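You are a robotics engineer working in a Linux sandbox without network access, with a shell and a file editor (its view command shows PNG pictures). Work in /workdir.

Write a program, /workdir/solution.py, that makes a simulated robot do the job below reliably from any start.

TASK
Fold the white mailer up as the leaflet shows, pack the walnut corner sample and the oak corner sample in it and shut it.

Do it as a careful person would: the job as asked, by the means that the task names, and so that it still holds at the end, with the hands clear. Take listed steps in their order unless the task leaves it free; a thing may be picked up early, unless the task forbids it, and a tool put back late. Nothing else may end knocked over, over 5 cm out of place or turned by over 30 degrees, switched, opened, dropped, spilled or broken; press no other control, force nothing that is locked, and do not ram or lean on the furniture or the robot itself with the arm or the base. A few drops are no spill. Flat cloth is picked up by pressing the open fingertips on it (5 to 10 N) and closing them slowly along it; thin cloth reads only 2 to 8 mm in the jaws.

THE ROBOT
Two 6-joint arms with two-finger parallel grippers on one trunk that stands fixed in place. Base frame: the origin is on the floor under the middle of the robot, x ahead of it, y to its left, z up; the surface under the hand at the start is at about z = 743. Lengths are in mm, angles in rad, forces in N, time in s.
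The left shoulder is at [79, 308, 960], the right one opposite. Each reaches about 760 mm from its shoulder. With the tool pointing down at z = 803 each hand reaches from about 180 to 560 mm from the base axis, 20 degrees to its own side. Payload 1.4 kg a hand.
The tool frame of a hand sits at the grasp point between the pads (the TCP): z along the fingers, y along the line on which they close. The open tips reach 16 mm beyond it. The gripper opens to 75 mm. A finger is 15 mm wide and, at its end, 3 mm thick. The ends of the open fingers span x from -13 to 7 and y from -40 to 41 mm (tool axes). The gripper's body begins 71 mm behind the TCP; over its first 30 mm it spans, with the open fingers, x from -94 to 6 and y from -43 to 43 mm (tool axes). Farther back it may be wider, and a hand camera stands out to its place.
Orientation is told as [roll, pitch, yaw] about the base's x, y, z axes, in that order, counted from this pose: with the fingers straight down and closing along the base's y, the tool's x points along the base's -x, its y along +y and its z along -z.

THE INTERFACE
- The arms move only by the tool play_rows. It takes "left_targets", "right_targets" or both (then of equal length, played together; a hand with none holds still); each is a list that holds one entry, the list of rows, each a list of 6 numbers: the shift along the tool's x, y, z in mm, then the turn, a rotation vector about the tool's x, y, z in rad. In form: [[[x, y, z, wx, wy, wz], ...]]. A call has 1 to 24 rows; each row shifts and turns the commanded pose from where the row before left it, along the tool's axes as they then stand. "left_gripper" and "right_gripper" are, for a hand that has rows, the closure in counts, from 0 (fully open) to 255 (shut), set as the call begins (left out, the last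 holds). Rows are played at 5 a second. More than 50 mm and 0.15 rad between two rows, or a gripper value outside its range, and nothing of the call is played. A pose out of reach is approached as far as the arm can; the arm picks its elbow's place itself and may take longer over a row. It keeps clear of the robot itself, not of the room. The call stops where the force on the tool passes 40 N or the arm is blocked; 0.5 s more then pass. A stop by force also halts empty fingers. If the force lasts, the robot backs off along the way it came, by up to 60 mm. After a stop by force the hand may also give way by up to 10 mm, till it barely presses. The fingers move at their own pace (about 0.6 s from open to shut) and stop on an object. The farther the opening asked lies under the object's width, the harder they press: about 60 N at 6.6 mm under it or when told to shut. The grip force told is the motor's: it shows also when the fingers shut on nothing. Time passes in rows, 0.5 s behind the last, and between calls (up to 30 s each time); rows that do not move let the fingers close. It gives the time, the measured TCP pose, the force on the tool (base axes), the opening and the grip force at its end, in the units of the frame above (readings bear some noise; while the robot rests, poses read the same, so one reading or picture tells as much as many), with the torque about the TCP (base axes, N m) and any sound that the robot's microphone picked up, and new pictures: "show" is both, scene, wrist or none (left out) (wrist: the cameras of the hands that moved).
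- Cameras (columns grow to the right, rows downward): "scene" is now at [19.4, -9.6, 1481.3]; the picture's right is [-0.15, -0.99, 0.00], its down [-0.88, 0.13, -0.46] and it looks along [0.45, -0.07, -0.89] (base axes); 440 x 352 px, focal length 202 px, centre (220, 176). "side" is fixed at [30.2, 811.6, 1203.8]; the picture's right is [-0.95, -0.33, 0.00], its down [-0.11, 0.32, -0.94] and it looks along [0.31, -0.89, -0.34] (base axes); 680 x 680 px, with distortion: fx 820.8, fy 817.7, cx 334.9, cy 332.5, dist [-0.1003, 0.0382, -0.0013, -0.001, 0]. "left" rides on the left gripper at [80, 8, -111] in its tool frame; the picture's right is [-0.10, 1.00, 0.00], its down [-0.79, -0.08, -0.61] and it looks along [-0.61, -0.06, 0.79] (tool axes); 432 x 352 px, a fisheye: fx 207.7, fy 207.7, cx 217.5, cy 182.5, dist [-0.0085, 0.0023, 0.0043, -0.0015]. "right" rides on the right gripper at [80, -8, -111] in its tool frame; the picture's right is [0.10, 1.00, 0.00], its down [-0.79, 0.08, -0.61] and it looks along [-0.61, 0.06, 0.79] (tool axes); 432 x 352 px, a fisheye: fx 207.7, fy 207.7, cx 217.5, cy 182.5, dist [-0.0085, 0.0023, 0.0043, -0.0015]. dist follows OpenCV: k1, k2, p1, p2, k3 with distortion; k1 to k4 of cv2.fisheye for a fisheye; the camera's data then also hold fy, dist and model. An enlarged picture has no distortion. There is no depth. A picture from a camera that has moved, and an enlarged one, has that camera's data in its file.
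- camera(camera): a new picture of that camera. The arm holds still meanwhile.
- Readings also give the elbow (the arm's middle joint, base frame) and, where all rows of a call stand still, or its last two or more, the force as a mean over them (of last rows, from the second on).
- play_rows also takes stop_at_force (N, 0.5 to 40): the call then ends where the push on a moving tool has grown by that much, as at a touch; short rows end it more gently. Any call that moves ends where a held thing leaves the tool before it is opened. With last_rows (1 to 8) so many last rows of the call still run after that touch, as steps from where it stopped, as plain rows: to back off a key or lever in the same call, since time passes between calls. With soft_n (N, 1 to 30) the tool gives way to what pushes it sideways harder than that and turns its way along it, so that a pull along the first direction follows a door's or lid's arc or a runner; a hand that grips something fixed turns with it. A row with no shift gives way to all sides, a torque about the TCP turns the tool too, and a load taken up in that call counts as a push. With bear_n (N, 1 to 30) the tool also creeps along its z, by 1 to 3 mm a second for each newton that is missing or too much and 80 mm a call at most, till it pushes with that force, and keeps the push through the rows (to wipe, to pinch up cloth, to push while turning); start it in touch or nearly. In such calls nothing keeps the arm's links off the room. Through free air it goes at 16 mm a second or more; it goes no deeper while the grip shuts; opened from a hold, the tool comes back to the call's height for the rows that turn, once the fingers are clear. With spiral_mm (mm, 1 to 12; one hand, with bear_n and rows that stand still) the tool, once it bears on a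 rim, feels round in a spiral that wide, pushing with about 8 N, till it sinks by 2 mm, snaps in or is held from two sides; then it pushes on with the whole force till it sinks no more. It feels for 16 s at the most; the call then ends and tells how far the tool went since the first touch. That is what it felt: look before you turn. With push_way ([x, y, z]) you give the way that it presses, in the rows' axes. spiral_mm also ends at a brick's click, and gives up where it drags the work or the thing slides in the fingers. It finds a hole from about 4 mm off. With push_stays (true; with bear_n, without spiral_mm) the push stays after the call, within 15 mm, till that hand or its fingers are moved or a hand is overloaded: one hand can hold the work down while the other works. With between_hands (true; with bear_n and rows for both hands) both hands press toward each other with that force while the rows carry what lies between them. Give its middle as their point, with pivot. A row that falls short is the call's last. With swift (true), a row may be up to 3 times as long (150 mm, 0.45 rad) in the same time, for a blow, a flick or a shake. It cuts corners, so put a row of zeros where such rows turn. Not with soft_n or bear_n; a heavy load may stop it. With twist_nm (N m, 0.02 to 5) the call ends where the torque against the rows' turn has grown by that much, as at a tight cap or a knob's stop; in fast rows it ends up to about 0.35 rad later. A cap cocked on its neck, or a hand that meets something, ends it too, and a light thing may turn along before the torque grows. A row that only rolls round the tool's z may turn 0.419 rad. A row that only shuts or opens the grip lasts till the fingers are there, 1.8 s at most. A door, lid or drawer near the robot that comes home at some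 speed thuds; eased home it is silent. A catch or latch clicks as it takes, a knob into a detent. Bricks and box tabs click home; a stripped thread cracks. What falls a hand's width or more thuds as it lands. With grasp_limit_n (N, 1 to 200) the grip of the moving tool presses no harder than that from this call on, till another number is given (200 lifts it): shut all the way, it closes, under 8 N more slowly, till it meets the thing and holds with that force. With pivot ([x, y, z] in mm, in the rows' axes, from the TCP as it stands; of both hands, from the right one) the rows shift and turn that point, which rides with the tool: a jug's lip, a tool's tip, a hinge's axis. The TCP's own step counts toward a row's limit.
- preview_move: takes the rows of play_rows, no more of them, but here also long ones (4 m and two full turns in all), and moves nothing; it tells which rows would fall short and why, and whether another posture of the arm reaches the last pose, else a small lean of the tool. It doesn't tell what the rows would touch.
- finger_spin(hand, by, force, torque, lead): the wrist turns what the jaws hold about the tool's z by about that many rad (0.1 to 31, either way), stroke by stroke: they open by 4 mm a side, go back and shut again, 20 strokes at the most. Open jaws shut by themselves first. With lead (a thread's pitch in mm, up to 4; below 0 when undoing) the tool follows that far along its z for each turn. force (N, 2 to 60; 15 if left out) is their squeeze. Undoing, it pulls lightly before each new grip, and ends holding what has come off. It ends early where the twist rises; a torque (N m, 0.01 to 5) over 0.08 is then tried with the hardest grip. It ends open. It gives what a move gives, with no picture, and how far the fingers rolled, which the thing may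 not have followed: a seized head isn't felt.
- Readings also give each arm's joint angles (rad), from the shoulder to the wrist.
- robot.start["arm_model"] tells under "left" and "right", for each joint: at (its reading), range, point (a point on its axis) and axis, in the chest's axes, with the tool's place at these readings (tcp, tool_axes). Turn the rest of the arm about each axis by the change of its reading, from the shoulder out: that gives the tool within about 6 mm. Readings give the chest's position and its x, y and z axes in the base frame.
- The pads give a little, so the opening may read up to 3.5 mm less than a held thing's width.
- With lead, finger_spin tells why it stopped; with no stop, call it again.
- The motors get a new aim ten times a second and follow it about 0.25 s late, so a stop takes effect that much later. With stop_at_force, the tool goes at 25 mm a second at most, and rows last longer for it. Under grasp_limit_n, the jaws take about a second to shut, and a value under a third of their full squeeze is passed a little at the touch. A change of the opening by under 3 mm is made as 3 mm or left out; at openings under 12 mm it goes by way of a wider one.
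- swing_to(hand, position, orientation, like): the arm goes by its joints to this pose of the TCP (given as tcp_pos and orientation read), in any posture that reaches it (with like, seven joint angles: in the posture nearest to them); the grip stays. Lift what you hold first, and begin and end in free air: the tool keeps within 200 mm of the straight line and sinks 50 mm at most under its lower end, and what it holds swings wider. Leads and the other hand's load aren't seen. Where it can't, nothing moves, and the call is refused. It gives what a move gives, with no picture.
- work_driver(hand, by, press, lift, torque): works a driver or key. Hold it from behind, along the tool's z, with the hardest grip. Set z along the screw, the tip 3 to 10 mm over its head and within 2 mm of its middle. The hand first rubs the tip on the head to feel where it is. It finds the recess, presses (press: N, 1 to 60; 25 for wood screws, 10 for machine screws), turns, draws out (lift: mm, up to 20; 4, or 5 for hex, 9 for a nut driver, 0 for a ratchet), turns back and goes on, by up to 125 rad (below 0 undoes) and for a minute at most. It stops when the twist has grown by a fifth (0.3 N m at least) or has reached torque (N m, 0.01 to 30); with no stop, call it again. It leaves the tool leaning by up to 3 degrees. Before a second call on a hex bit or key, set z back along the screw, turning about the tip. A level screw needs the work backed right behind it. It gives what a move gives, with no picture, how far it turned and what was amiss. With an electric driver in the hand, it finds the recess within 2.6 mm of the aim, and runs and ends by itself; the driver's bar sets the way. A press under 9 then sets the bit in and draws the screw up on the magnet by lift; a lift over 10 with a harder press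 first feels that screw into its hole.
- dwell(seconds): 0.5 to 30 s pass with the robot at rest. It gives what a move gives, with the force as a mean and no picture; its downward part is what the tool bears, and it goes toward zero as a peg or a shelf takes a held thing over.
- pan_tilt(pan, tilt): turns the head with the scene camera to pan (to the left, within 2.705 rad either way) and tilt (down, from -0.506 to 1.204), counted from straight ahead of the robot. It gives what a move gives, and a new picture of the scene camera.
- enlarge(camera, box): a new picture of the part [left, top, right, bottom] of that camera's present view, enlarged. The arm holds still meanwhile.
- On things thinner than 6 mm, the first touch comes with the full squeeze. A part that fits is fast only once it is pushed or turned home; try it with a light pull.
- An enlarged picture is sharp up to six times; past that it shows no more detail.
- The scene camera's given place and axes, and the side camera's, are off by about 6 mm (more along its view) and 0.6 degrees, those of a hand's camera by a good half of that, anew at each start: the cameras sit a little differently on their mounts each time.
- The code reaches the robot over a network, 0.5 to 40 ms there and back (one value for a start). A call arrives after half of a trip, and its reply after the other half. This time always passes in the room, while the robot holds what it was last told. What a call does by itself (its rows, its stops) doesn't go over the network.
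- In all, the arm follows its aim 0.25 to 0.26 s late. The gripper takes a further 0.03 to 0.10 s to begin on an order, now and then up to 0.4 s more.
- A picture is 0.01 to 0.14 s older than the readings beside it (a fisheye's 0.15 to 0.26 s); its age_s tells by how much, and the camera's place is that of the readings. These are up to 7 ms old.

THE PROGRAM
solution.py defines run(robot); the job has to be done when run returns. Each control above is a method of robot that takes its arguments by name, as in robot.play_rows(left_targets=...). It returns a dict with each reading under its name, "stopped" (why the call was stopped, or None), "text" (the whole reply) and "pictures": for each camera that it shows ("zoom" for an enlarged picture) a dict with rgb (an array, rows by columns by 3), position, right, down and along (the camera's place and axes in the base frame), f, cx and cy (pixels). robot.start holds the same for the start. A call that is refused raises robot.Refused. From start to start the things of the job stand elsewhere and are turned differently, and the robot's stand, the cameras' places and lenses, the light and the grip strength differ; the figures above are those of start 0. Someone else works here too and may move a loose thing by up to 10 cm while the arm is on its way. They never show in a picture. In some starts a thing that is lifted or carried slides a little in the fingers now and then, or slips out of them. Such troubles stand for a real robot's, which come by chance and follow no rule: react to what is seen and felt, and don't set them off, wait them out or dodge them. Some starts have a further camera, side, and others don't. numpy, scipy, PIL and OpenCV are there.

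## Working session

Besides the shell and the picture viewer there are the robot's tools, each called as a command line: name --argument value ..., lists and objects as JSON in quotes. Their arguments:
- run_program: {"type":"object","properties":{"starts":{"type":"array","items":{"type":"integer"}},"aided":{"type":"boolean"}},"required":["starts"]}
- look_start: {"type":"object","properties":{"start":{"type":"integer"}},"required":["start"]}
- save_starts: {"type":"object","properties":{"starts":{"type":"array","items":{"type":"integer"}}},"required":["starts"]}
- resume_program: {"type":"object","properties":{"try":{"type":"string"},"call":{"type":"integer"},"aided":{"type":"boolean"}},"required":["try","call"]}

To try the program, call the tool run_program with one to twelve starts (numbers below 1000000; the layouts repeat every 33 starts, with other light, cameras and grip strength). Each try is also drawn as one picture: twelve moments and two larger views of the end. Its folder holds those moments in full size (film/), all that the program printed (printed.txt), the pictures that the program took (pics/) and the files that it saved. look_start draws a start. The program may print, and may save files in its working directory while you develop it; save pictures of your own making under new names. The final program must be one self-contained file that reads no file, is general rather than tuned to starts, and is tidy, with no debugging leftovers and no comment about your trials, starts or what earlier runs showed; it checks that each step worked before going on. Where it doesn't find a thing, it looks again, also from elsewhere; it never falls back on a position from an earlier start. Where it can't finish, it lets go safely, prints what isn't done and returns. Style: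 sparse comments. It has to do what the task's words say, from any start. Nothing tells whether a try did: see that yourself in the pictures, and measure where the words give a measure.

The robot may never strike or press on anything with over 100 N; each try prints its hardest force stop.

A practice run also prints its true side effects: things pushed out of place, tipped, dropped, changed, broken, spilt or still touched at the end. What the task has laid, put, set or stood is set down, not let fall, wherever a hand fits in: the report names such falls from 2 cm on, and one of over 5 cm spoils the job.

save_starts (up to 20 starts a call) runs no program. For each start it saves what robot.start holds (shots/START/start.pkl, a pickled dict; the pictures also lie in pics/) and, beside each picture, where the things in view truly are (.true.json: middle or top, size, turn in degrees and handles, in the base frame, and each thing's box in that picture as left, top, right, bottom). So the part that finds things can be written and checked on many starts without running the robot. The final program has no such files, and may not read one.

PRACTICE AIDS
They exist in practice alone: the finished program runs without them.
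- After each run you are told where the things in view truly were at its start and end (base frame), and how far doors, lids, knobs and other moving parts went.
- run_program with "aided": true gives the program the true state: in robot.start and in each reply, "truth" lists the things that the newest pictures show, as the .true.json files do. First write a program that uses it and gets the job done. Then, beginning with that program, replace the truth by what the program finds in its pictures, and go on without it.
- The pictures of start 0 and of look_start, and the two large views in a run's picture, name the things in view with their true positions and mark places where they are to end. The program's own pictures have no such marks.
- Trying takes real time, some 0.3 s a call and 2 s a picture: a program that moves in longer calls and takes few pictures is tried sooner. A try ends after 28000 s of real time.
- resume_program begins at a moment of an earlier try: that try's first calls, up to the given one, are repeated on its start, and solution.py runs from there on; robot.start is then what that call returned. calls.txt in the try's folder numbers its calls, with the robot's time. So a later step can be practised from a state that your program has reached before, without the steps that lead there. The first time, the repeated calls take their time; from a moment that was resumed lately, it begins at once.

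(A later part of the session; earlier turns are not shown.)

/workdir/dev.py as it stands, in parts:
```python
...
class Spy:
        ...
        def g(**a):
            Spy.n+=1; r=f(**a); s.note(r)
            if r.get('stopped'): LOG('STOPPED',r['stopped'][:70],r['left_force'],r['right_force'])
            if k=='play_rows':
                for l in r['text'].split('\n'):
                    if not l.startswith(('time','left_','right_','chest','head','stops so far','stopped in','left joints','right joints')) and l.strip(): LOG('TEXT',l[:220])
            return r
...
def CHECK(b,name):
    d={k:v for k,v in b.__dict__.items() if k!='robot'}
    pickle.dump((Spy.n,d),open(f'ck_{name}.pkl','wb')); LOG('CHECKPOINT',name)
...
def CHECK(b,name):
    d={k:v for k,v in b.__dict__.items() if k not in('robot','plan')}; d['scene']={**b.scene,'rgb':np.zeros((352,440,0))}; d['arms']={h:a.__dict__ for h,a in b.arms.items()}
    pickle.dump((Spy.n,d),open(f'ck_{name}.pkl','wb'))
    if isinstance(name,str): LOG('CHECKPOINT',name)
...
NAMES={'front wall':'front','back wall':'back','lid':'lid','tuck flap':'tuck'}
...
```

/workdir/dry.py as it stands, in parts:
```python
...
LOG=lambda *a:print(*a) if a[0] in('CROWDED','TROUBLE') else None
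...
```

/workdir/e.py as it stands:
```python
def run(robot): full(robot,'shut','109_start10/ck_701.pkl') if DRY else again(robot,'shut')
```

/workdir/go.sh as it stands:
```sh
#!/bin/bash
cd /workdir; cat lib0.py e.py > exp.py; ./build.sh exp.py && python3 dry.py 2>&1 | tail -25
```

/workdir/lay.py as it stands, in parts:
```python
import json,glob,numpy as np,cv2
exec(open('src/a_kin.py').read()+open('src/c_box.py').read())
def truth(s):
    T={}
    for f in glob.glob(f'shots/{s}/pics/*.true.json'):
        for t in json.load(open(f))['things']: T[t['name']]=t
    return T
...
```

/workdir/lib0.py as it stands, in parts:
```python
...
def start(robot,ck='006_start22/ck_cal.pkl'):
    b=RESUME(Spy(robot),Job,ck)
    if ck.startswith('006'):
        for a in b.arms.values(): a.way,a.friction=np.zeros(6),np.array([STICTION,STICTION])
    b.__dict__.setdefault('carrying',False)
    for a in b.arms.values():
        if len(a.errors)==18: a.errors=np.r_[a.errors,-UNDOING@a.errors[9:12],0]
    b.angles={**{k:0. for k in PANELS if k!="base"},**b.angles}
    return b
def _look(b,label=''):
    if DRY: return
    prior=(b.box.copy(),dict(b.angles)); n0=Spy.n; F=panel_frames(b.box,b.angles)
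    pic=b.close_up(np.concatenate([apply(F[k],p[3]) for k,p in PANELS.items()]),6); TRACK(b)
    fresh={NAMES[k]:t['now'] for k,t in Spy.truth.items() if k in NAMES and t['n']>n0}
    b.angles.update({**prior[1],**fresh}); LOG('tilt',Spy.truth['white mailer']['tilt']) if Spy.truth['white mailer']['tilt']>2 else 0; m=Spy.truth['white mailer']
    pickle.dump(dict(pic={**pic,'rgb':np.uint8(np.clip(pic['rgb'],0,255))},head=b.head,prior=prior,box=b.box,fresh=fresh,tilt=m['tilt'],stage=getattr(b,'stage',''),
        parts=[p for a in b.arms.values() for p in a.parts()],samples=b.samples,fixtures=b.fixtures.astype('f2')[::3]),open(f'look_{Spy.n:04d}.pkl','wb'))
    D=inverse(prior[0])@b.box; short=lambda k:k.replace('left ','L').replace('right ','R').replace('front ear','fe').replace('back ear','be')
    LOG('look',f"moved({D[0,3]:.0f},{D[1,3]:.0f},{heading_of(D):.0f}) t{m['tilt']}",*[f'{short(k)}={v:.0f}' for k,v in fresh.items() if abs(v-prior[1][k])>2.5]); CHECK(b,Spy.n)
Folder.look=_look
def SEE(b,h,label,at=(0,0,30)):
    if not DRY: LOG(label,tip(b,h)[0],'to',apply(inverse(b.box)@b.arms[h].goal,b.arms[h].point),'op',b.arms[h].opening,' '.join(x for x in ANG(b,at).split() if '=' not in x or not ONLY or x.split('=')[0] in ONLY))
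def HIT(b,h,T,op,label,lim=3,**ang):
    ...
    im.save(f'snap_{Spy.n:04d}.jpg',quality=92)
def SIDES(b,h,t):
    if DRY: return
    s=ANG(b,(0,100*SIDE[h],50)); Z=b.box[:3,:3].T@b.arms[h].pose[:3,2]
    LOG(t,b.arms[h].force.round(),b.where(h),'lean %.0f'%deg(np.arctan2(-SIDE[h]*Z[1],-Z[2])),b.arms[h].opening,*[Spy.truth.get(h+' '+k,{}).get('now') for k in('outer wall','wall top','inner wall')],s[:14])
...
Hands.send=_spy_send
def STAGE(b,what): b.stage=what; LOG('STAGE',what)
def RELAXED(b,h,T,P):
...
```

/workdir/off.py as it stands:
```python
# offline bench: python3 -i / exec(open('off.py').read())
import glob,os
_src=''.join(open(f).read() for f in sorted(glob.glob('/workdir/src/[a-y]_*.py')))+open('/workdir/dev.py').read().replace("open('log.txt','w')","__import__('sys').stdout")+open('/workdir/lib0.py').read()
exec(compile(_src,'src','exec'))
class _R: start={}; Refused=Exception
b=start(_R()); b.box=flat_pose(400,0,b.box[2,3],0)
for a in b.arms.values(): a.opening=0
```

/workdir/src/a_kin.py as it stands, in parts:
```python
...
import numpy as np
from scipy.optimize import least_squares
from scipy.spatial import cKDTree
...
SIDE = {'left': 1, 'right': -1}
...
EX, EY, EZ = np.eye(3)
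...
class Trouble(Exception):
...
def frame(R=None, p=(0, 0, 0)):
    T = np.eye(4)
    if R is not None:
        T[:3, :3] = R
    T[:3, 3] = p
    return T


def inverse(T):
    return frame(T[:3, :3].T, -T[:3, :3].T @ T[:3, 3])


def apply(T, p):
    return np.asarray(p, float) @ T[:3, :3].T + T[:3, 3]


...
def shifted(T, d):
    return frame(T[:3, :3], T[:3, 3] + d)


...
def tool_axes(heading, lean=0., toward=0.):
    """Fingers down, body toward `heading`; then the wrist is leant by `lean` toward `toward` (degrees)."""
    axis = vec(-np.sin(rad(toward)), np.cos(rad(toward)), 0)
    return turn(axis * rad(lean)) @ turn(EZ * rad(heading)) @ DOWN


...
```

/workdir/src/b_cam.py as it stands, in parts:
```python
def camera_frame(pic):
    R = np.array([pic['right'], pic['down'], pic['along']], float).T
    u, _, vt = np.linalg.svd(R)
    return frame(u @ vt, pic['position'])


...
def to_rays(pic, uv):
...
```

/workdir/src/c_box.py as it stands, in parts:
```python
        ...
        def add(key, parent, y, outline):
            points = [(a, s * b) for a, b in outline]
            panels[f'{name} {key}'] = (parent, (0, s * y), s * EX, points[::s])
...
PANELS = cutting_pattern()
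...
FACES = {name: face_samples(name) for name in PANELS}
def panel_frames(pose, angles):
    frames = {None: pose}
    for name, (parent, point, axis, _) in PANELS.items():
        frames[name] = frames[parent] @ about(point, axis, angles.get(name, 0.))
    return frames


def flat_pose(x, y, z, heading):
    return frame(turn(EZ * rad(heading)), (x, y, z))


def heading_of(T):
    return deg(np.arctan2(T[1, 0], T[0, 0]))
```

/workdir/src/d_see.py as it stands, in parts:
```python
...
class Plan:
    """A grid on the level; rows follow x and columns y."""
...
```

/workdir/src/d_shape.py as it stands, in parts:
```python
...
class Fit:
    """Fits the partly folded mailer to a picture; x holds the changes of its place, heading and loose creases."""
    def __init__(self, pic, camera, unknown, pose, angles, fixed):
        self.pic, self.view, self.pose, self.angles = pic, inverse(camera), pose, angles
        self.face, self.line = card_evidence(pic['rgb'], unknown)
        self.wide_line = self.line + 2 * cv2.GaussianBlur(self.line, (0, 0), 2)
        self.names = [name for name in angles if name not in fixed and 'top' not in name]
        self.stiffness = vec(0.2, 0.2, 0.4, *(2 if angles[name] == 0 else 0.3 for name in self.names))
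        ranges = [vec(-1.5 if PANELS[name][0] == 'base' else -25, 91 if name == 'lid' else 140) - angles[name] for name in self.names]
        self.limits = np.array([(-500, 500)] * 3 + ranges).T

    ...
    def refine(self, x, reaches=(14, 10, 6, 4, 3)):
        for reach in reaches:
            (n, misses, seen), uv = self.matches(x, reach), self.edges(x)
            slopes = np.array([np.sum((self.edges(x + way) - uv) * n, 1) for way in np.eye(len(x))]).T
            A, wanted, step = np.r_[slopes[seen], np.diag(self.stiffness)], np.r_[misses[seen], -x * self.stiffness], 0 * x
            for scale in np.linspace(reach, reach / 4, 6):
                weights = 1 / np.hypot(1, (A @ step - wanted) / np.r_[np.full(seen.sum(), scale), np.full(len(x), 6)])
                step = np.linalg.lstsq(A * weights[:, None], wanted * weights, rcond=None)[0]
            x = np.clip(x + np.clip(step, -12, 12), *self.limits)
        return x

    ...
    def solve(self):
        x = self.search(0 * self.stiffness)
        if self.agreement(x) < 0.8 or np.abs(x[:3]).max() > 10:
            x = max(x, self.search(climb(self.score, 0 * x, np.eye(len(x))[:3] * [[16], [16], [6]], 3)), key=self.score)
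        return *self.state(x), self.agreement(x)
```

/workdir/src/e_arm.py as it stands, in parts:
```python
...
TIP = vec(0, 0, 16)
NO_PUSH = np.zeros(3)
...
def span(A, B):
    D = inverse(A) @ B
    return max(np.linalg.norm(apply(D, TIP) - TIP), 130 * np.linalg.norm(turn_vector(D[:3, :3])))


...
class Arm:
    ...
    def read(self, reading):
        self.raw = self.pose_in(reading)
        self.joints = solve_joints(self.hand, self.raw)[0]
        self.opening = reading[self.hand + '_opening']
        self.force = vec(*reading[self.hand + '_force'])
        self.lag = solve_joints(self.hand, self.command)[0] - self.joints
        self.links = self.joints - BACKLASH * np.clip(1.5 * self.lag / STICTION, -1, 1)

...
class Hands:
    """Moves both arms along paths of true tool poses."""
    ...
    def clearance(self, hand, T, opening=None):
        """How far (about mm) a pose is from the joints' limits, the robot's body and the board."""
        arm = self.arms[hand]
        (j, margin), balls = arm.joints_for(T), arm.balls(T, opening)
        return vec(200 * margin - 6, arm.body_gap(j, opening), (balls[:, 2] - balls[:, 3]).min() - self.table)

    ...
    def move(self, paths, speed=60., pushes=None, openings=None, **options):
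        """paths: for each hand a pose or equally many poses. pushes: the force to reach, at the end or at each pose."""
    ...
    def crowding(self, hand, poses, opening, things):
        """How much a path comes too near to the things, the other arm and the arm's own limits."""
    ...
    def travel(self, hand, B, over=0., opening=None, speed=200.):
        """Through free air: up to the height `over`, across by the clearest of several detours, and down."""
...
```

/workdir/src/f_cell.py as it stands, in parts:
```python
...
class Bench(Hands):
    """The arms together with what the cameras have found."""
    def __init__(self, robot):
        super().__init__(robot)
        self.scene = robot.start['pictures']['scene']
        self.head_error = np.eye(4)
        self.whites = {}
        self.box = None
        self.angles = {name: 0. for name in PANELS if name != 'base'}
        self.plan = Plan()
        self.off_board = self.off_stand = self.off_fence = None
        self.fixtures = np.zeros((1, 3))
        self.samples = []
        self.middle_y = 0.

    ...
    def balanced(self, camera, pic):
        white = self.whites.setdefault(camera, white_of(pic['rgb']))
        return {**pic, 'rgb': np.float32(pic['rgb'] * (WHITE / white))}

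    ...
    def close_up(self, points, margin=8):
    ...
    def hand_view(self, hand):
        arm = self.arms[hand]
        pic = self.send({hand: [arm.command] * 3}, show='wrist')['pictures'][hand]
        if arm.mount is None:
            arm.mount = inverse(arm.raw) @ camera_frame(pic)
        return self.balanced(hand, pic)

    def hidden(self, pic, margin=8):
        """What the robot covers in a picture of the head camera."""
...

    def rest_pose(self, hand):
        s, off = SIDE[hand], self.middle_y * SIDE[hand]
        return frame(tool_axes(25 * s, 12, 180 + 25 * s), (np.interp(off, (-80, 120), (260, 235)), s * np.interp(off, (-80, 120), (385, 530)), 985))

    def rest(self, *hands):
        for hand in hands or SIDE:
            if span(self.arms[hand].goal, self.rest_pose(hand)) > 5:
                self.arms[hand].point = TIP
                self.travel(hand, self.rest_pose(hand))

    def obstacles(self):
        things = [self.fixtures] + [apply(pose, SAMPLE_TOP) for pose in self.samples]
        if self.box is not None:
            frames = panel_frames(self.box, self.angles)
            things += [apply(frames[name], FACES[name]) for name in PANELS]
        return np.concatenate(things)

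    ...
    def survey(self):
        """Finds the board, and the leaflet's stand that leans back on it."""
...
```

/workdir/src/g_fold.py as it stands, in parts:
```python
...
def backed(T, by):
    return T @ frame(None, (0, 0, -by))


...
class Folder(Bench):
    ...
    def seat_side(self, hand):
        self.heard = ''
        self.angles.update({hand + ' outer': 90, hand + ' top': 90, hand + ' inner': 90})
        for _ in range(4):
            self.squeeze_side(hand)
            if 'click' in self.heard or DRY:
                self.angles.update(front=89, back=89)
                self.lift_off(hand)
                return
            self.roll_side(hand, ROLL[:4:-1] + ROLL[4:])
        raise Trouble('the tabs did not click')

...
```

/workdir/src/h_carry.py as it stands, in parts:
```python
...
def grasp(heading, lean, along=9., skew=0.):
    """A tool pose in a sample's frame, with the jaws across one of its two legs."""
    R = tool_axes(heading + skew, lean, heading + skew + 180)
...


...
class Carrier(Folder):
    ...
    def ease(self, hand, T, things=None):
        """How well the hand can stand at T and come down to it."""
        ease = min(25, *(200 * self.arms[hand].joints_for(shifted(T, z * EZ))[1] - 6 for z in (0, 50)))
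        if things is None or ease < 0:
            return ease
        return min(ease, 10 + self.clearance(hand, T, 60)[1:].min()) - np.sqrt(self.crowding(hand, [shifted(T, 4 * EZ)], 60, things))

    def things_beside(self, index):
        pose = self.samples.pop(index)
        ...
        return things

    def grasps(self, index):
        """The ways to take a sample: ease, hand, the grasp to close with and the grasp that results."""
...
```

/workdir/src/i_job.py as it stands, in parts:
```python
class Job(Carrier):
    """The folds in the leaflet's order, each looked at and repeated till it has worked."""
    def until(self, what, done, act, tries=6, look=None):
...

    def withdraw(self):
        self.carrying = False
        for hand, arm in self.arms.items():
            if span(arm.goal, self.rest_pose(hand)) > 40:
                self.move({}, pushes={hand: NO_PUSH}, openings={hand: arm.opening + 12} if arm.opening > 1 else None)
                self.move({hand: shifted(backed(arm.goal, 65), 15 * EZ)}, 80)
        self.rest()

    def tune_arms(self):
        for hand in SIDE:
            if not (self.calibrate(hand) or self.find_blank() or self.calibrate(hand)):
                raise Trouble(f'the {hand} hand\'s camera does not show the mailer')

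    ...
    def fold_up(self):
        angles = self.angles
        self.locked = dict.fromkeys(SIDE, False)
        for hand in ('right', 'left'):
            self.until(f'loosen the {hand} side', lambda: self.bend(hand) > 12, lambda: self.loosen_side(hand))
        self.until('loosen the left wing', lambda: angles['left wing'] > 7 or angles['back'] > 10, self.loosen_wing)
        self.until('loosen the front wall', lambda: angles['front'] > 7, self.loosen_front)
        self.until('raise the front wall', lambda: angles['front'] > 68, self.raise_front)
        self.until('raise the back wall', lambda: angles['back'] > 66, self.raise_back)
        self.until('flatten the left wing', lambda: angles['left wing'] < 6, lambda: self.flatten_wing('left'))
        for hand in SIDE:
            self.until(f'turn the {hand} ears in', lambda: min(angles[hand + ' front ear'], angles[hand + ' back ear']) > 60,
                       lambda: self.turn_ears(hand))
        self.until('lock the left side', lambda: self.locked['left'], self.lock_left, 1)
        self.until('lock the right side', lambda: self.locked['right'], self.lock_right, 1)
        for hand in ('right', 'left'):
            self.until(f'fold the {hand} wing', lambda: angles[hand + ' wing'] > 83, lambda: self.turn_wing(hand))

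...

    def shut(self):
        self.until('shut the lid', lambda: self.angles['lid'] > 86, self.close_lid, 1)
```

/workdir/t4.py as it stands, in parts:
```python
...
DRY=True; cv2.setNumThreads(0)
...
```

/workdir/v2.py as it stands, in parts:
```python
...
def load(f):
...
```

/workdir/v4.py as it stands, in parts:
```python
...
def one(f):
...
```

View /workdir/m.png

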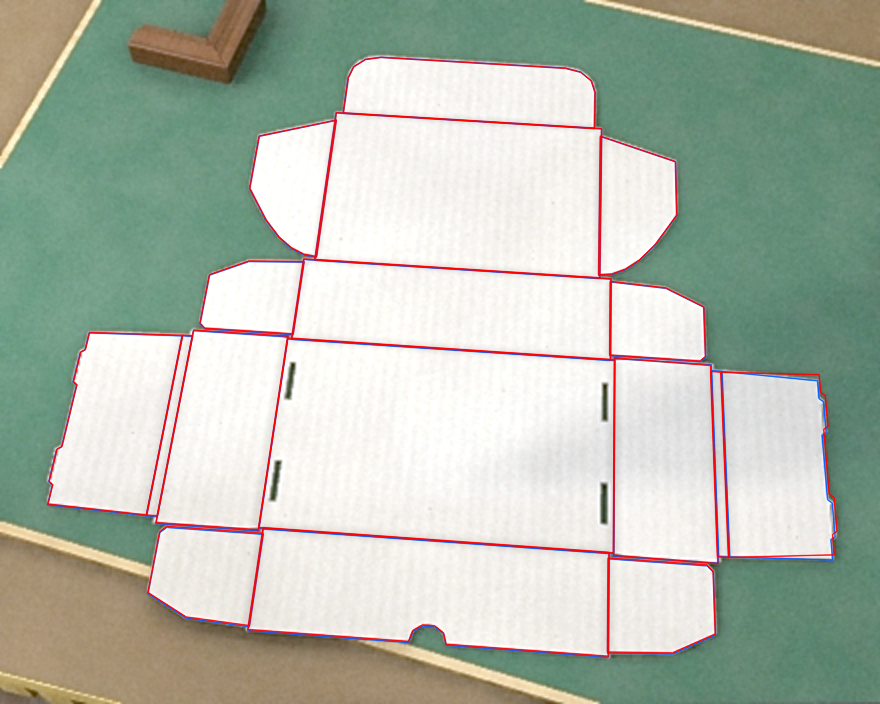

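```bash
cd /workdir && python3 - <<'E'
import re
def sub(f,a,b,n=1):
    s=open(f).read(); assert a in s,(f,a); open(f,'w').write(s.replace(a,b) if n==0 else s.replace(a,b,n))
sub('src/a_kin.py',"import least_squares","import least_squares, lsq_linear")
sub('src/d_shape.py',"""np.linalg.lstsq(A * weights[:, None], wanted * weights, rcond=None)[0]
            x = np.clip(x + np.clip(step, -12, 12), *self.limits)""","""lsq_linear(A * weights[:, None], wanted * weights, self.limits - x, 'bvls').x
            x = x + np.clip(step, -12, 12)""")
sub('src/d_shape.py',"else 0.3 for","else 0.2 for")
sub('src/f_cell.py',"""    def rest_pose(""","""    def cluttered(self, pic, camera):
        \"\"\"Where a picture shows other ground than the bare mat.\"\"\"
        rays = to_rays(pic, np.stack(np.indices(pic['rgb'].shape[:2])[::-1], -1)) @ camera[:3, :3].T
        ground = camera[:3, 3] + rays * (self.table - camera[2, 3]) / np.minimum(rays[..., 2:], -0.05)
        return (self.plan.read(self.off_stand, ground) < 10) | (self.plan.read(self.off_board, ground) > -8)

    def locked_creases(self):
        sides = [name for name in self.angles if name.split()[0] in self.locked and 'wing' not in name]
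        return sides + ['front', 'back'] * (len(self.locked) == 2)

    def look(self):
        \"\"\"Finds the mailer's place and the angles of its creases with the head camera.\"\"\"
        pose = self.box
        for attempt, margin in enumerate((6, 35, 6, 70, 6)):
            if attempt == 3:
                self.withdraw()
            pic = self.close_up(card_points(pose, self.angles), margin)
            unknown = self.hidden(pic, 10) | self.cluttered(pic, self.head)
            found, angles, agreement = Fit(pic, self.head, unknown, pose, self.angles, self.locked_creases()).solve()
            LOOKED(self, pic, self.head, unknown, pose, found, angles, agreement)
            if agreement > 0.5:
                if margin < 10 and span(pose, found) < 25:
                    self.box = found
                    self.angles.update({name: angle * (abs(angle) > 2.5) for name, angle in angles.items()})
                    return
                pose = found
        raise Trouble('the mailer does not look as it should')

    def look_from_side(self):
        \"\"\"From above, a lid that is ajar has the outline of a shut one.\"\"\"
        arm = self.arms['left']
        arm.point = TIP
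        self.travel('left', self.box @ frame(tool_axes(90, 65, 90), (0, 265, 195)), opening=0)
        whole = self.hand_view('left')
        pic = self.balanced('left', self.robot.enlarge(camera='left', box=[108, 0, 324, 176])['pictures']['zoom'])
        camera = arm.camera @ inverse(camera_frame(whole)) @ camera_frame(pic)
        fixed = [name for name in self.angles if name not in ('lid', 'tuck')]
        found, angles, agreement = Fit(pic, camera, self.cluttered(pic, camera), self.box, self.angles, fixed).solve()
        LOOKED(self, pic, camera, self.cluttered(pic, camera), self.box, found, angles, agreement)
        self.angles.update(angles)

    def withdraw(self):
        self.carrying = False
        for hand, arm in self.arms.items():
            if span(arm.goal, self.rest_pose(hand)) > 40:
                self.move({}, pushes={hand: NO_PUSH}, openings={hand: arm.opening + 12} if arm.opening > 1 else None)
                self.move({hand: shifted(backed(arm.goal, 65), 15 * EZ)}, 80)
        self.rest()

    def rest_pose(""")
s=open('src/i_job.py').read(); a=s.index("    def withdraw"); b=s.index("    def tune_arms"); open('src/i_job.py','w').write(s[:a]+s[b:])
sub('src/f_cell.py',"""            frames = panel_frames(self.box, self.angles)
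            things += [apply(frames[name], FACES[name]) for name in PANELS]
""","""            things.append(card_points(self.box, self.angles))
""")
sub('src/c_box.py',"def flat_pose(","""def card_points(pose, angles):
    frames = panel_frames(pose, angles)
    return np.concatenate([apply(frames[name], FACES[name]) for name in PANELS])


def flat_pose(""")
sub('src/f_cell.py',"        self.plan = Plan()\n","        self.locked = set()\n        self.plan = Plan()\n")
sub('src/i_job.py',"        self.locked = dict.fromkeys(SIDE, False)\n","")
for h in('left','right'):
    sub('src/i_job.py',f"        self.locked['{h}'] = True\n","")
    sub('src/i_job.py',f"self.locked['{h}']",f"'{h}' in self.locked")
sub('src/g_fold.py',"""                self.angles.update(front=89, back=89)
""","""                self.locked.add(hand)
                self.angles.update(dict.fromkeys(self.locked_creases(), 90), front=89.5, back=89.5)
""")
sub('src/i_job.py',"""    def shut(self):
        self.until('shut the lid', lambda: self.angles['lid'] > 86, self.close_lid, 1)
""","""    def look_at_lid(self):
        self.look()
        self.look_from_side()

    def shut(self):
        self.until('shut the lid', lambda: self.angles['lid'] > 85, self.close_lid, 3, self.look_at_lid)
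        self.rest()
""")
s=open('lib0.py').read(); a=s.index("def _look("); b=s.index("def SEE(")
s=s[:a]+'''def LOOKED(b,pic,camera,unknown,pose,found,angles,q):
    short=lambda k:k.replace('left ','L').replace('right ','R').replace('front ear','fe').replace('back ear','be')
    fresh={NAMES[k]:t['now'] for k,t in Spy.truth.items() if k in NAMES and t['n']>=Spy.n-1}; m=Spy.truth.get('white mailer',{})
    pickle.dump(dict(pic={**pic,'rgb':np.uint8(np.clip(pic['rgb'],0,255))},camera=camera,unknown=unknown,prior=(pose,dict(b.angles)),found=(found,angles),fresh=fresh,locked=b.locked_creases(),stage=getattr(b,'stage','')),open(f'fit_{Spy.n:04d}.pkl','wb'))
    D=inverse(pose)@found
    LOG('look',f"({D[0,3]:.0f},{D[1,3]:.0f},{heading_of(D):.0f}) q{100*q:.0f}",*([f"TILT{m['tilt']}"] if m.get('tilt',0)>1 else []),*[f'{short(k)}={v:.0f}' for k,v in angles.items() if abs(v-b.angles[k])>2.5],*[f'!{short(k)}={v:.0f}' for k,v in fresh.items() if abs(v-angles[k])>6])
_look=Bench.look
def _spy_look(b):
    if not DRY: _look(b); CHECK(b,Spy.n)
Bench.look=_spy_look
_side=Bench.look_from_side
def _spy_side(b):
    if not DRY: _side(b); CHECK(b,Spy.n)
Bench.look_from_side=_spy_side
VERBOSE=False
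'''+s[b:]
s=s.replace("    if not DRY: LOG(label,tip","    if VERBOSE and not DRY: LOG(label,tip").replace("def SIDES(b,h,t):\n    if DRY: return","def SIDES(b,h,t):\n    if DRY or not VERBOSE: return")
s=s.replace("    b.__dict__.setdefault('carrying',False)\n","    b.__dict__.setdefault('carrying',False); k=getattr(b,'locked',{})\n    if isinstance(k,dict): b.locked={h for h in k if k[h]}\n")
open('lib0.py','w').write(s)
E
cp e_full.py e.py; ./go.sh; cat runs/109_start9/log.txt | cut -c1-170; grep -n -A28 "^\[69[0-9]\] STAGE\|^\[70[0-9]\] STAGE" runs/109_start11/log.txt | cut -c1-200 | head -30; python3 t4.py '[9,11]'
```

```text
CMD slab 21 left ['run:2282', 'full:2267', 'fold_up:2054', 'until:1880', 'lock_left:2011', 'roll_side:1469']
TIGHT ['close_lid:2060', 'fold_tuck:1562', 'pinch:1387'] left relax [-2. -4.  1.] gap 331 [ 68.  73. 223.]
TIGHT ['until:1880', 'close_lid:2060', 'fold_tuck:1564'] left relax [-2.  3.  0.] gap 329 [ 21.  73. 181.]
dry ok
[10] blank [ 389.8 -180.6  742. ] -17.43 0.93 304
[30] cal left [1.  1.5 0.6 0.3 1.  1.  0.5 1.1 0.8 1. ] [  2.8   4.3  -6.5   0.5 -12.2  -6.7  -4.6   2.4   3.1  -6.5  35.2  12.2   3.7   3.1   0.9  -1.8  -1.3  -2.5   1.4
[51] cal right [1.4 0.4 1.1 1.3 2.  0.9 0.7 1.  0.3 1.3] [ -0.1  -1.9  -1.4   9.8 -10.1   2.1   1.4  13.7   2.3 -77.7 -33.6 -38.3   1.2  -1.2   4.    3.1   3.1   1.3   1.
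[54] sample [684.8 -24.3 740.5] -30.0 0.67 0.96
[55] sample [ 428.6 -483.   740.5] 67.75 0.58 0.98
[55] goal [400. -50.] -1.75 1.22 17.26
[55] STAGE put the samples aside
[55] TROUBLE there is no place for a sample ['<lambda>:1747', 'park:1577']
[57] sample [684.8 -24.3 740.5] -30.0 0.67 0.96
[58] sample [ 428.7 -482.6  740.5] 67.0 0.58 0.97
[58] STAGE put the samples aside
[58] TROUBLE there is no place for a sample ['<lambda>:1747', 'park:1577']
[60] sample [684.8 -24.3 740.5] -30.0 0.67 0.96
[61] sample [ 428.7 -482.6  740.5] 67.0 0.58 0.97
[61] STAGE put the samples aside
[61] TROUBLE there is no place for a sample ['<lambda>:1747', 'park:1577']
[63] sample [684.  -24.4 740.5] -30.0 0.67 0.96
[64] sample [ 428.7 -482.6  740.5] 67.0 0.58 0.97
[64] STAGE put the samples aside
[64] TROUBLE there is no place for a sample ['<lambda>:1747', 'park:1577']
[66] sample [684.8 -24.3 740.5] -30.0 0.67 0.96
[67] sample [ 428.7 -482.6  740.5] 67.0 0.58 0.97
[67] STAGE put the samples aside
[67] TROUBLE there is no place for a sample ['<lambda>:1747', 'park:1577']
[69] sample [684.8 -24.3 740.5] -30.0 0.67 0.96
[70] sample [ 428.7 -482.6  740.5] 67.0 0.58 0.97
[70] STAGE put the samples aside
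[70] TROUBLE there is no place for a sample ['<lambda>:1747', 'park:1577']
[72] sample [684.8 -24.3 740.5] -30.0 0.67 0.96
[73] sample [ 428.7 -482.6  740.5] 67.0 0.58 0.97
[73] STAGE put the samples aside
[73] TROUBLE there is no place for a sample ['<lambda>:1747', 'park:1577']
[75] sample [684.  -24.4 740.5] -30.0 0.67 0.96
[76] sample [ 428.7 -482.6  740.5] 67.0 0.58 0.97
[76] STAGE put the samples aside
[76] TROUBLE there is no place for a sample ['<lambda>:1747', 'park:1577']
[78] sample [684.8 -24.3 740.5] -30.0 0.67 0.96
[79] sample [ 428.7 -482.6  740.5] 67.0 0.58 0.97
[79] GAVE UP could not put the samples aside
166:[697] STAGE pack the samples
167-[697] pack 1 180 right 21.42
168-[697] RELAXED right [-0. 35. -0.] ['pack', 'pick', 'reach', 'travel']
169-[702] sample [ 221.  -448.5  746.4] -179.25 0.74 0.83
170-[702] TROUBLE a place is out of the right hand's reach ['pack:1603', 'pick:1507', 'move:742', 'reachable:667']
171-[707] look moved(0,0,0) t0
172-[709] sample [ 370.9 -449.8  746.4] -103.75 0.8 0.97
173-[710] sample [ 222.5 -450.   746.4] 180.0 0.78 0.94
174-[710] STAGE pack the samples
175-[710] pack 1 180 right 21.42
176-[710] RELAXED right [-0. 35. -0.] ['pack', 'pick', 'reach', 'travel']
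177-[714] sample [ 221.5 -448.   746.4] -179.25 0.72 0.82
178-[714] TROUBLE a place is out of the right hand's reach ['pack:1603', 'pick:1507', 'move:742', 'reachable:667']
179-[719] look moved(0,0,0) t0
180-[721] sample [ 370.9 -449.8  746.4] -103.75 0.8 0.97
181-[722] sample [ 222.5 -450.   746.4] 180.0 0.78 0.94
182-[722] STAGE pack the samples
183-[722] pack 1 180 right 21.42
184-[722] RELAXED right [-0. 35. -0.] ['pack', 'pick', 'reach', 'travel']
185-[726] sample [ 221.5 -447.5  746.4] -178.5 0.73 0.83
186-[726] TROUBLE a place is out of the right hand's reach ['pack:1603', 'pick:1507', 'move:742', 'reachable:667']
187-[731] look moved(0,0,0) t0
188-[733] sample [ 370.9 -449.8  746.4] -103.75 0.8 0.97
189-[734] sample [ 222.5 -450.   746.4] 180.0 0.78 0.94
190-[734] STAGE pack the samples
191-[734] pack 1 180 right 21.42
192-[734] RELAXED right [-0. 35. -0.] ['pack', 'pick', 'reach', 'travel']
193-[738] sample [ 221.  -447.5  746.4] -179.25 0.72 0.83
194-[738] TROUBLE a place is out of the right hand's reach ['pack:1603', 'pick:1507', 'move:742', 'reachable:667']
9 5s goal [400 -50] -3 2 16; shift R [680 -23] [ 300 -530] 31; slide 15 15 [1 1 0]; pack 0 0 R 25; pack 1 180 R 25
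11 6s goal [372 -10] 1 1 8; shift L [519 238] [410 -11] 34; shift R [410 -11] [ 225 -455] 32; slide 6 6 [1 1 0]; pack 0 180 R 25; RELAXED R [ 0 34 0] ['pack', 'pick', 'reach', 'travel']; pack 1 0 R 25
```

```bash
cd /workdir && sed -n '/def joints_for/,/def balls/p' src/e_arm.py; sed -n '/^class Hands/,$p' src/e_arm.py
```

```text
    def joints_for(self, T):
        true, margin = solve_joints(self.hand, inverse(self.base(self.errors)) @ T)
        j = true
        for _ in range(8):
            j, last = true - self.joint_errors(np.maximum(j, LOW), self.errors), j
            if np.abs(j - last).max() < 0.002:
                break
        return j, min((j - LOW).min(), (HIGH - j).min(), margin + 0.12)

    @property
    def pose(self):
        return self.pose_at(self.links)

    @property
    def goal(self):
        return self.pose_at(self.aim)

    @property
    def camera(self):
        return nudge(self.pose @ self.mount, self.errors[12:18])

    def balls(self, T, opening=None):
class Hands:
    """Moves both arms along paths of true tool poses."""

    def __init__(self, robot):
        self.robot = robot
        self.arms = {hand: Arm(hand, robot.start) for hand in SIDE}
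        self.heard = ''
        self.carrying = False
        self.astray = set()
        self.table = 750.

    def clearance(self, hand, T, opening=None):
        """How far (about mm) a pose is from the joints' limits, the robot's body and the board."""
        arm = self.arms[hand]
        (j, margin), balls = arm.joints_for(T), arm.balls(T, opening)
        return vec(200 * margin - 6, arm.body_gap(j, opening), (balls[:, 2] - balls[:, 3]).min() - self.table)

    def room(self, hand, T, opening=None):
        return self.clearance(hand, T, opening).min()

    def reachable(self, hand, T):
        """The pose itself, or the nearest one that the arm can take with its working point in the same place."""
        arm = self.arms[hand]
        if self.room(hand, T) > 2:
            return T

        def misses(j):
            P = arm.pose_at(j)
            D = inverse(T) @ P
            return np.r_[3 * (apply(D, arm.point) - arm.point), turn_vector(D[:3, :3]) * (30, 15, 30),
                         np.minimum(self.clearance(hand, P)[1:] - 4, 0)]
        low, high = LOW + 0.045, HIGH - 0.045
        fits = [least_squares(misses, np.clip(j, low + 0.01, high - 0.01), bounds=(low, high), max_nfev=25, ftol=1e-3)
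                for j in (arm.joints_for(T)[0], arm.aim)]
        best = min(fits, key=lambda fit: fit.cost)
        RELAXED(self, hand, T, arm.pose_at(best.x))
        if best.cost > 60 and not DRY:
            raise Trouble(f'a place is out of the {hand} hand\'s reach')
        return arm.pose_at(best.x)

    def take(self, reply):
        if 'left_tcp_pos' in reply:
            for arm in self.arms.values():
                arm.read(reply)
        self.heard += ' '.join(line for line in reply['text'].split('\n') if 'click' in line or 'thud' in line)
        return reply

    def within_row_limits(self, poses):
        fine = {hand: [self.arms[hand].command] for hand in poses}
        for group in zip(*poses.values()):
            starts = [fine[hand][-1] for hand in poses]
            steps = [inverse(A) @ B for A, B in zip(starts, group)]
            n = 1 + int(max(max(np.linalg.norm(D[:3, 3]) / 48, np.linalg.norm(turn_vector(D[:3, :3])) / 0.145)
                            for D in steps))
            for hand, A, B in zip(poses, starts, group):
                fine[hand] += [blend(A, B, (i + 1) / n, np.zeros(3)) for i in range(n)]
        return fine

    def send(self, poses, openings=None, **options):
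        for hand, mm in (openings or {}).items():
            options[hand + '_gripper'] = int(np.clip(round(255 * (1 - mm / 75)), 0, 255))
        while True:
            fine = self.within_row_limits(poses)
            for hand, path in fine.items():
                steps = [inverse(A) @ B for A, B in zip(path, path[1:25])]
                options[hand + '_targets'] = [[np.r_[D[:3, 3], turn_vector(D[:3, :3])].tolist() for D in steps]]
            reply = self.robot.play_rows(**options)
            stop, done = reply['stopped'] or '', len(steps)
            wanted = {hand: [arm.command] for hand, arm in self.arms.items()}
            for hand, arm in self.arms.items():
                arm.command = arm.pose_in(reply) if stop else fine[hand][done] if hand in fine else arm.command
            self.take(reply)
            self.astray = set() if stop else self.astray | set(fine) if shortfall(reply) else self.astray
            # Card that only brushes both fingers counts as held, and its leaving ends the call.
            if 'left the tool' in stop and not self.carrying:
                done = min(done, max(1, int(re.search(r'row (\d+)', stop + ' row 1').group(1)) - 1))
                left = {hand: path[done:done + 1] + path[done:] for hand, path in fine.items()}
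                poses = {hand: left.get(hand) or wanted[hand] * max(map(len, left.values())) for hand in SIDE}
            elif stop or shortfall(reply) > 1.5:
                for arm in self.arms.values():
                    arm.aim, arm.lead, arm.push = arm.joints.copy(), np.zeros(6), NO_PUSH
                raise Trouble('a move was cut short')
            else:
                poses = {hand: path[done + 1:] for hand, path in fine.items()}
                if not any(poses.values()):
                    return reply

    def renew_command(self, hand):
        """A row that fell short leaves the command unknown; a swing on the spot sets it anew."""
        arm = self.arms[hand]
        angles = Rotation.from_matrix(arm.command[:3, :3] @ DOWN).as_euler('xyz')
        try:
            self.take(self.robot.swing_to(hand=hand, position=arm.command[:3, 3].tolist(), orientation=angles.tolist()))
            self.astray.discard(hand)
        except self.robot.Refused as e:
            LOG('REFUSED', e)

    def move(self, paths, speed=60., pushes=None, openings=None, **options):
        """paths: for each hand a pose or equally many poses. pushes: the force to reach, at the end or at each pose."""
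        pushes = pushes or {}
        paths = {h: [self.arms[h].goal] + (list(p) if np.ndim(p) == 3 else [p]) for h, p in paths.items()}
        count = max([2] + [len(p) for p in paths.values()])
        for hand in {**(openings or {}), **pushes}:
            paths.setdefault(hand, [self.arms[hand].goal] * count)
        marks = []
        for k in range(count - 1):
            length = max(span(p[k], p[k + 1]) for p in paths.values())
            n = max(int(np.ceil(length / (speed / 5) - 0.01)), 3 if pushes and count == 2 else 1)
            marks += [(k, (i + 1) / n) for i in range(n)]
        poses = {}
        for hand, p in paths.items():
            arm = self.arms[hand]
            path = [self.reachable(hand, blend(p[k], p[k + 1], t, TIP)) for k, t in marks]
            push = np.asarray(pushes.get(hand, arm.push), float)
            push = np.r_[[arm.push], push] if push.ndim == 2 else np.linspace(arm.push, push, count)
            poses[hand] = [arm.step_to(T, (1 - t) * push[k] + t * push[k + 1]) for T, (k, t) in zip(path, marks)]
        return self.send(poses, openings, **options)

    def settle(self, *hands, within=1.5, tries=4):
        """In free air: brings the fingertips to their aim."""
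        self.send({h: [self.arms[h].command] for h in hands})
        for _ in range(tries):
            for h in hands:
                self.arms[h].learn_friction()
            hands = [h for h in hands if self.miss(h) > within]
            if not hands:
                break
            self.send({h: [self.arms[h].trim()] * 2 for h in hands})

    def miss(self, hand):
        arm = self.arms[hand]
        return np.linalg.norm(apply(arm.pose, TIP) - apply(arm.goal, TIP))

    def grip(self, openings, **options):
        return self.send({h: [self.arms[h].command] * 2 for h in openings}, openings, **options)

    def obstacles(self):
        return np.zeros((1, 3))

    def crowding(self, hand, poses, opening, things):
        """How much a path comes too near to the things, the other arm and the arm's own limits."""
        arm, other = self.arms[hand], self.arms[OTHER[hand]]
        skin, beside, total = hand_skin(opening), other.balls(other.goal), 0.
        for T in poses:
            balls = arm.balls(T, opening)
            body = np.r_[np.c_[apply(T, skin), np.zeros(len(skin))], balls[9:]]
            free = (things.query(body[:, :3], distance_upper_bound=60)[0] - body[:, 3]).min()
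            total += max(0, 14 - free) ** 2 + max(0, 32 - gap(balls, beside)) ** 2 + 4 * max(0, 4 - self.room(hand, T, opening)) ** 2
        return total

    def travel(self, hand, B, over=0., opening=None, speed=200.):
        """Through free air: up to the height `over`, across by the clearest of several detours, and down."""
        arm, things = self.arms[hand], cKDTree(self.obstacles())
        A, opening = arm.goal, arm.opening if opening is None else opening
        B = self.reachable(hand, B)
        A1, B1 = (self.reachable(hand, shifted(T, EZ * max(0., over - apply(T, TIP)[2]))) for T in (A, B))
        detours = itertools.product((0, -30, -70, 40), SIDE[hand] * vec(0, 60, 140), (0, 40, 100))
        options = []
        for detour in sorted(detours, key=np.linalg.norm):
            A2, B2 = shifted(A1, detour), shifted(B1, detour)
            ja, jb = arm.joints_for(A2)[0], arm.joints_for(B2)[0]
            across = []
            for t in np.linspace(0, 1, 7):
                T = arm.pose_at(ja + t * (jb - ja))
                straight = frame(T[:3, :3], (1 - t) * A2[:3, 3] + t * B2[:3, 3])
                across.append(straight if arm.joints_for(straight)[1] > 0 else T)
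            for path in ([A1, *across[1:-1], B1], [A1, *across, B1]):
                cost = self.crowding(hand, divided(path, 18), min(opening, arm.opening), things)
                options.append((cost + 0.3 * np.linalg.norm(detour), path))
            if min(cost for cost, _ in options) < 0.3 * np.linalg.norm(detour) + 10:
                break
        cost, path = min(options, key=lambda o: o[0])
        if cost > 150: LOG('CROWDED', hand, cost, [f.name for f in traceback.extract_stack()[-4:-1]])
        if span(A, A1) > 1:
            self.move({hand: A1}, speed / 2)
        narrower = {hand: opening} if opening < arm.opening - 3 else None
        self.move({hand: path[1:]}, speed, openings=narrower, grasp_limit_n=200)
        if hand in self.astray:
            self.renew_command(hand)
        if opening > arm.opening + 3:
            self.grip({hand: opening})
        if span(B1, B) > 1:
            self.move({hand: B}, speed / 2)
```

```bash
cd /workdir && python3 - <<'E'
def sub(f,a,b,n=1):
    s=open(f).read(); assert a in s,(f,a); open(f,'w').write(s.replace(a,b) if n==0 else s.replace(a,b,n))
sub('lib0.py',"LOG('STAGE',what)","LOG('STAGE',what); DRY or CHECK(b,Spy.n)")
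sub('src/h_carry.py',"""        if things is None or ease < 0:
            return ease
        return min(ease, 10 + self.clearance(hand, T, 60)[1:].min()) - np.sqrt(self.crowding(hand, [shifted(T, 4 * EZ)], 60, things))
""","""        if ease < 0:
            return ease
        ease = min(ease, *self.clearance(hand, T, 62)[1:] + (0, 10))
        return ease if things is None else ease - np.sqrt(self.crowding(hand, [shifted(T, 4 * EZ)], 60, things))
""")
E
cat > sub.py <<'E'
def sub(f,a,b,n=1):
    s=open(f).read(); assert a in s,(f,a); open(f,'w').write(s.replace(a,b) if n==0 else s.replace(a,b,n))
E
ls runs/109_start9/pics | head -8; cat > t.py <<'E'
exec(open('off.py').read())
import json
from PIL import Image
st=pickle.load(open('shots/9/start.pkl','rb'))
class Rb: start=st
c=Job(Rb()); DRY=True
def _send(s,poses,openings=None,**k):
    for h,P in poses.items(): a=s.arms[h]; a.command=P[-1]; a.joints=a.links=a.aim.copy()
    for h,o in (openings or {}).items(): s.arms[h].opening=o
    return {}
Hands.send=_send
for l in open('runs/109_start9/log.txt'):
    if ' cal ' in l: c.arms[l.split()[2]].errors=np.array(l.split('[')[-1].strip()[:-1].split(),float)
c.box=flat_pose(389.8,-180.6,742,-17.43); c.table=740.5; c.middle_y=-180; c.rest()
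f=sorted(glob.glob('runs/109_start9/pics/*scene.png'))[-1]; pic=json.load(open(f[:-3]+'json')); pic['rgb']=np.array(Image.open(f).convert('RGB')); c.scene=c.balanced('scene',pic); c.survey()
c.samples=[flat_pose(684.8,-24.3,740.5,-30),flat_pose(428.6,-483,740.5,67.75)]
print([(round(g[0]),g[1]) for g in c.grasps(0)])
th=c.things_beside(0); W=[]
for hand, heading, lean, along, skew in itertools.product(SIDE, range(0, 360, 90), (5, 30, 45,55), (9, 27), (0, 20, -20)):
    T=c.samples[0]@grasp(heading,lean,along,skew); W.append((round(c.ease(hand,T)),round(c.ease(hand,T,th)),hand,heading,lean,along,skew))
print(sorted(W)[::-1][:8]); Image.open(f).resize((880,704)).save('m.png')
E
python3 t.py
```

```text
000_left.json
000_left.png
000_right.json
000_right.png
000_scene.json
000_scene.png
000_side.json
000_side.png
[]
[(-1, -25, 'left', 0, 55, 9, 0), (-1, -27, 'right', 0, 55, 9, 20), (-1, -28, 'right', 0, 55, 27, 20), (-1, -33, 'right', 90, 55, 27, -20), (-1, -33, 'right', 90, 55, 9, 0), (-1, -33, 'right', 90, 55, 9, -20), (-18, -18, 'right', 90, 45, 9, -20), (-22, -22, 'left', 0, 55, 9, 20)]
```

View /workdir/m.png

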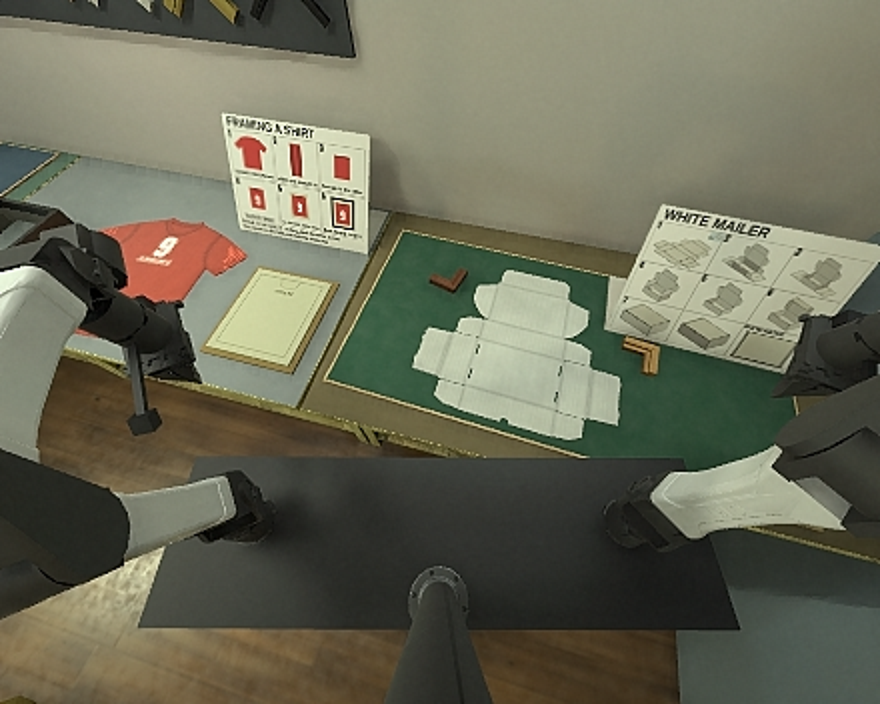

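```bash
cd /workdir && sed -i 's/(9, 27), (0, 20, -20))/(9, 27), (0, 18, -18, 34, -34))/' src/h_carry.py t.py && sed -i 's/(5, 30, 45,55)/(5,30,45)/' t.py && python3 t.py; sed -n '/^def solve_joints/,/^def [a-r]/p' src/a_kin.py | head -40; python3 - <<'E'
import pickle,numpy as np
R=pickle.load(open('/workdir/lay.pkl','rb'))
for k in range(33):
    for n in('walnut','oak'):
        c=R[k][n+' corner sample']['centre']; d=min(np.hypot(c[0]-79,c[1]-s*308) for s in(1,-1))
        if d>600: print(k,n,c[:2],round(d),R[k][n+' corner sample']['yaw'])
E
```

```text
[(-17, 'right'), (-20, 'right')]
[(7, 7, 'right', 0, 45, 9, 34), (4, 4, 'right', 90, 45, 9, -34), (-27, -27, 'right', 90, 45, 9, -18), (-63, -63, 'left', 0, 45, 9, 0), (-69, -69, 'right', 90, 45, 27, 0), (-69, -69, 'right', 90, 45, 27, -18), (-69, -69, 'right', 90, 45, 27, -34), (-69, -69, 'right', 90, 45, 9, 0)]
def solve_joints(hand, T):
    """Joints for a tool frame and their margin (rad) to the limits; below 0 it is out of reach."""
    w = apply(T, WRIST) - vec(60, 300 * SIDE[hand], 960)
    azimuth = np.arctan2(w[1], w[0])
    R = turn(-azimuth * EZ) @ T[:3, :3]
    yaw = np.arcsin(np.clip(R[1, 2], -1, 1))
    pitch = np.arctan2(R[0, 2], R[2, 2]) % (2 * np.pi)
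    roll = np.arctan2(R[1, 0], R[1, 1])
    r = np.hypot(w[0], w[1]) - 20 - LINKS[2] * np.sin(pitch)
    z = w[2] - LINKS[2] * np.cos(pitch)
    c = (r * r + z * z - LINKS[0] ** 2 - LINKS[1] ** 2) / (2 * LINKS[0] * LINKS[1])
    bend = np.arccos(np.clip(c, -1, 1))
    shoulder = np.arctan2(r, z) - np.arctan2(LINKS[1] * np.sin(bend), LINKS[0] + LINKS[1] * np.cos(bend))
    j = vec(azimuth, shoulder, bend + 0.2401, pitch - shoulder - bend - 0.2401, yaw, roll)
    return j, min((j - LOW).min(), (HIGH - j).min()) - max(0, c - 1)


def tool_axes(heading, lean=0., toward=0.):
    """Fingers down, body toward `heading`; then the wrist is leant by `lean` toward `toward` (degrees)."""
    axis = vec(-np.sin(rad(toward)), np.cos(rad(toward)), 0)
    return turn(axis * rad(lean)) @ turn(EZ * rad(heading)) @ DOWN


def blend(A, B, t, point):
2 walnut [643.0, 77.0] 609 129.0
3 walnut [709.0, 222.0] 636 -22.0
4 walnut [695.0, 169.0] 631 -17.0
8 walnut [677.0, 39.0] 656 31.0
9 walnut [680.0, -23.0] 665 -30.0
12 walnut [703.0, 227.0] 629 133.0
14 walnut [743.0, 106.0] 694 -171.0
27 walnut [670.0, 195.0] 602 -69.0
31 walnut [711.0, 356.0] 634 17.0
```

```bash
cd /workdir && python3 t4.py 'range(33)' | cut -c1-230 | grep -E "FAIL|RELAX|CROWD"; ./go.sh | tail -1; cat st.py
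```

```text
0 9s goal [380 -15] 2 0 47; shift R [ 503 -417] [ 465 -470] 46; shift L [552 163] [570 340] 43; slide 8 8 [-1 1 0]; RELAXED L [13 0 -1] ['<lambda>', 'slide', 'reach', 'travel']; pack 0 180 L 25; pack 1 0 R 25
4 11s goal [358 0] -4 6 25; shift L [695 169] [410 -22] 31; shift R [410 -22] [ 210 -515] 38; slide 11 11 [1 1 0]; RELAXED R [-7 1 1] ['<lambda>', 'slide', 'reach', 'travel']; pack 1 180 R 25; pack 0 0 R 1; shift R [ 210 -515] [ 2
dry ok
# st.py RUN : stages with counts, troubles
import sys,re,glob
for d in sorted(glob.glob(f'/workdir/runs/{sys.argv[1]}*')):
    out=[]
    for l in open(d+'/log.txt'):
        m=re.match(r'\[(\d+)\] (STAGE|TROUBLE|GAVE UP|DONE|CRASH|STOPPED|TEXT|CROWDED|REFUSED)(.*)',l)
        if not m: continue
        n,k,t=m.groups(); t=t.strip()
        if k=='STAGE':
            t=''.join(w[:4].title() for w in t.split() if w not in('the','in','within','reach','wall'))
            if out and out[-1].split(':')[-1].rstrip('+')==t: out[-1]+='+'
            else: out.append(f'{n}:{t}')
        elif 'left the tool' in t: continue
        elif 'click' in t: out.append('click')
        else: out.append(f'<{n} {k} {t[:110]}>')
    print(d[14:],*out)
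```

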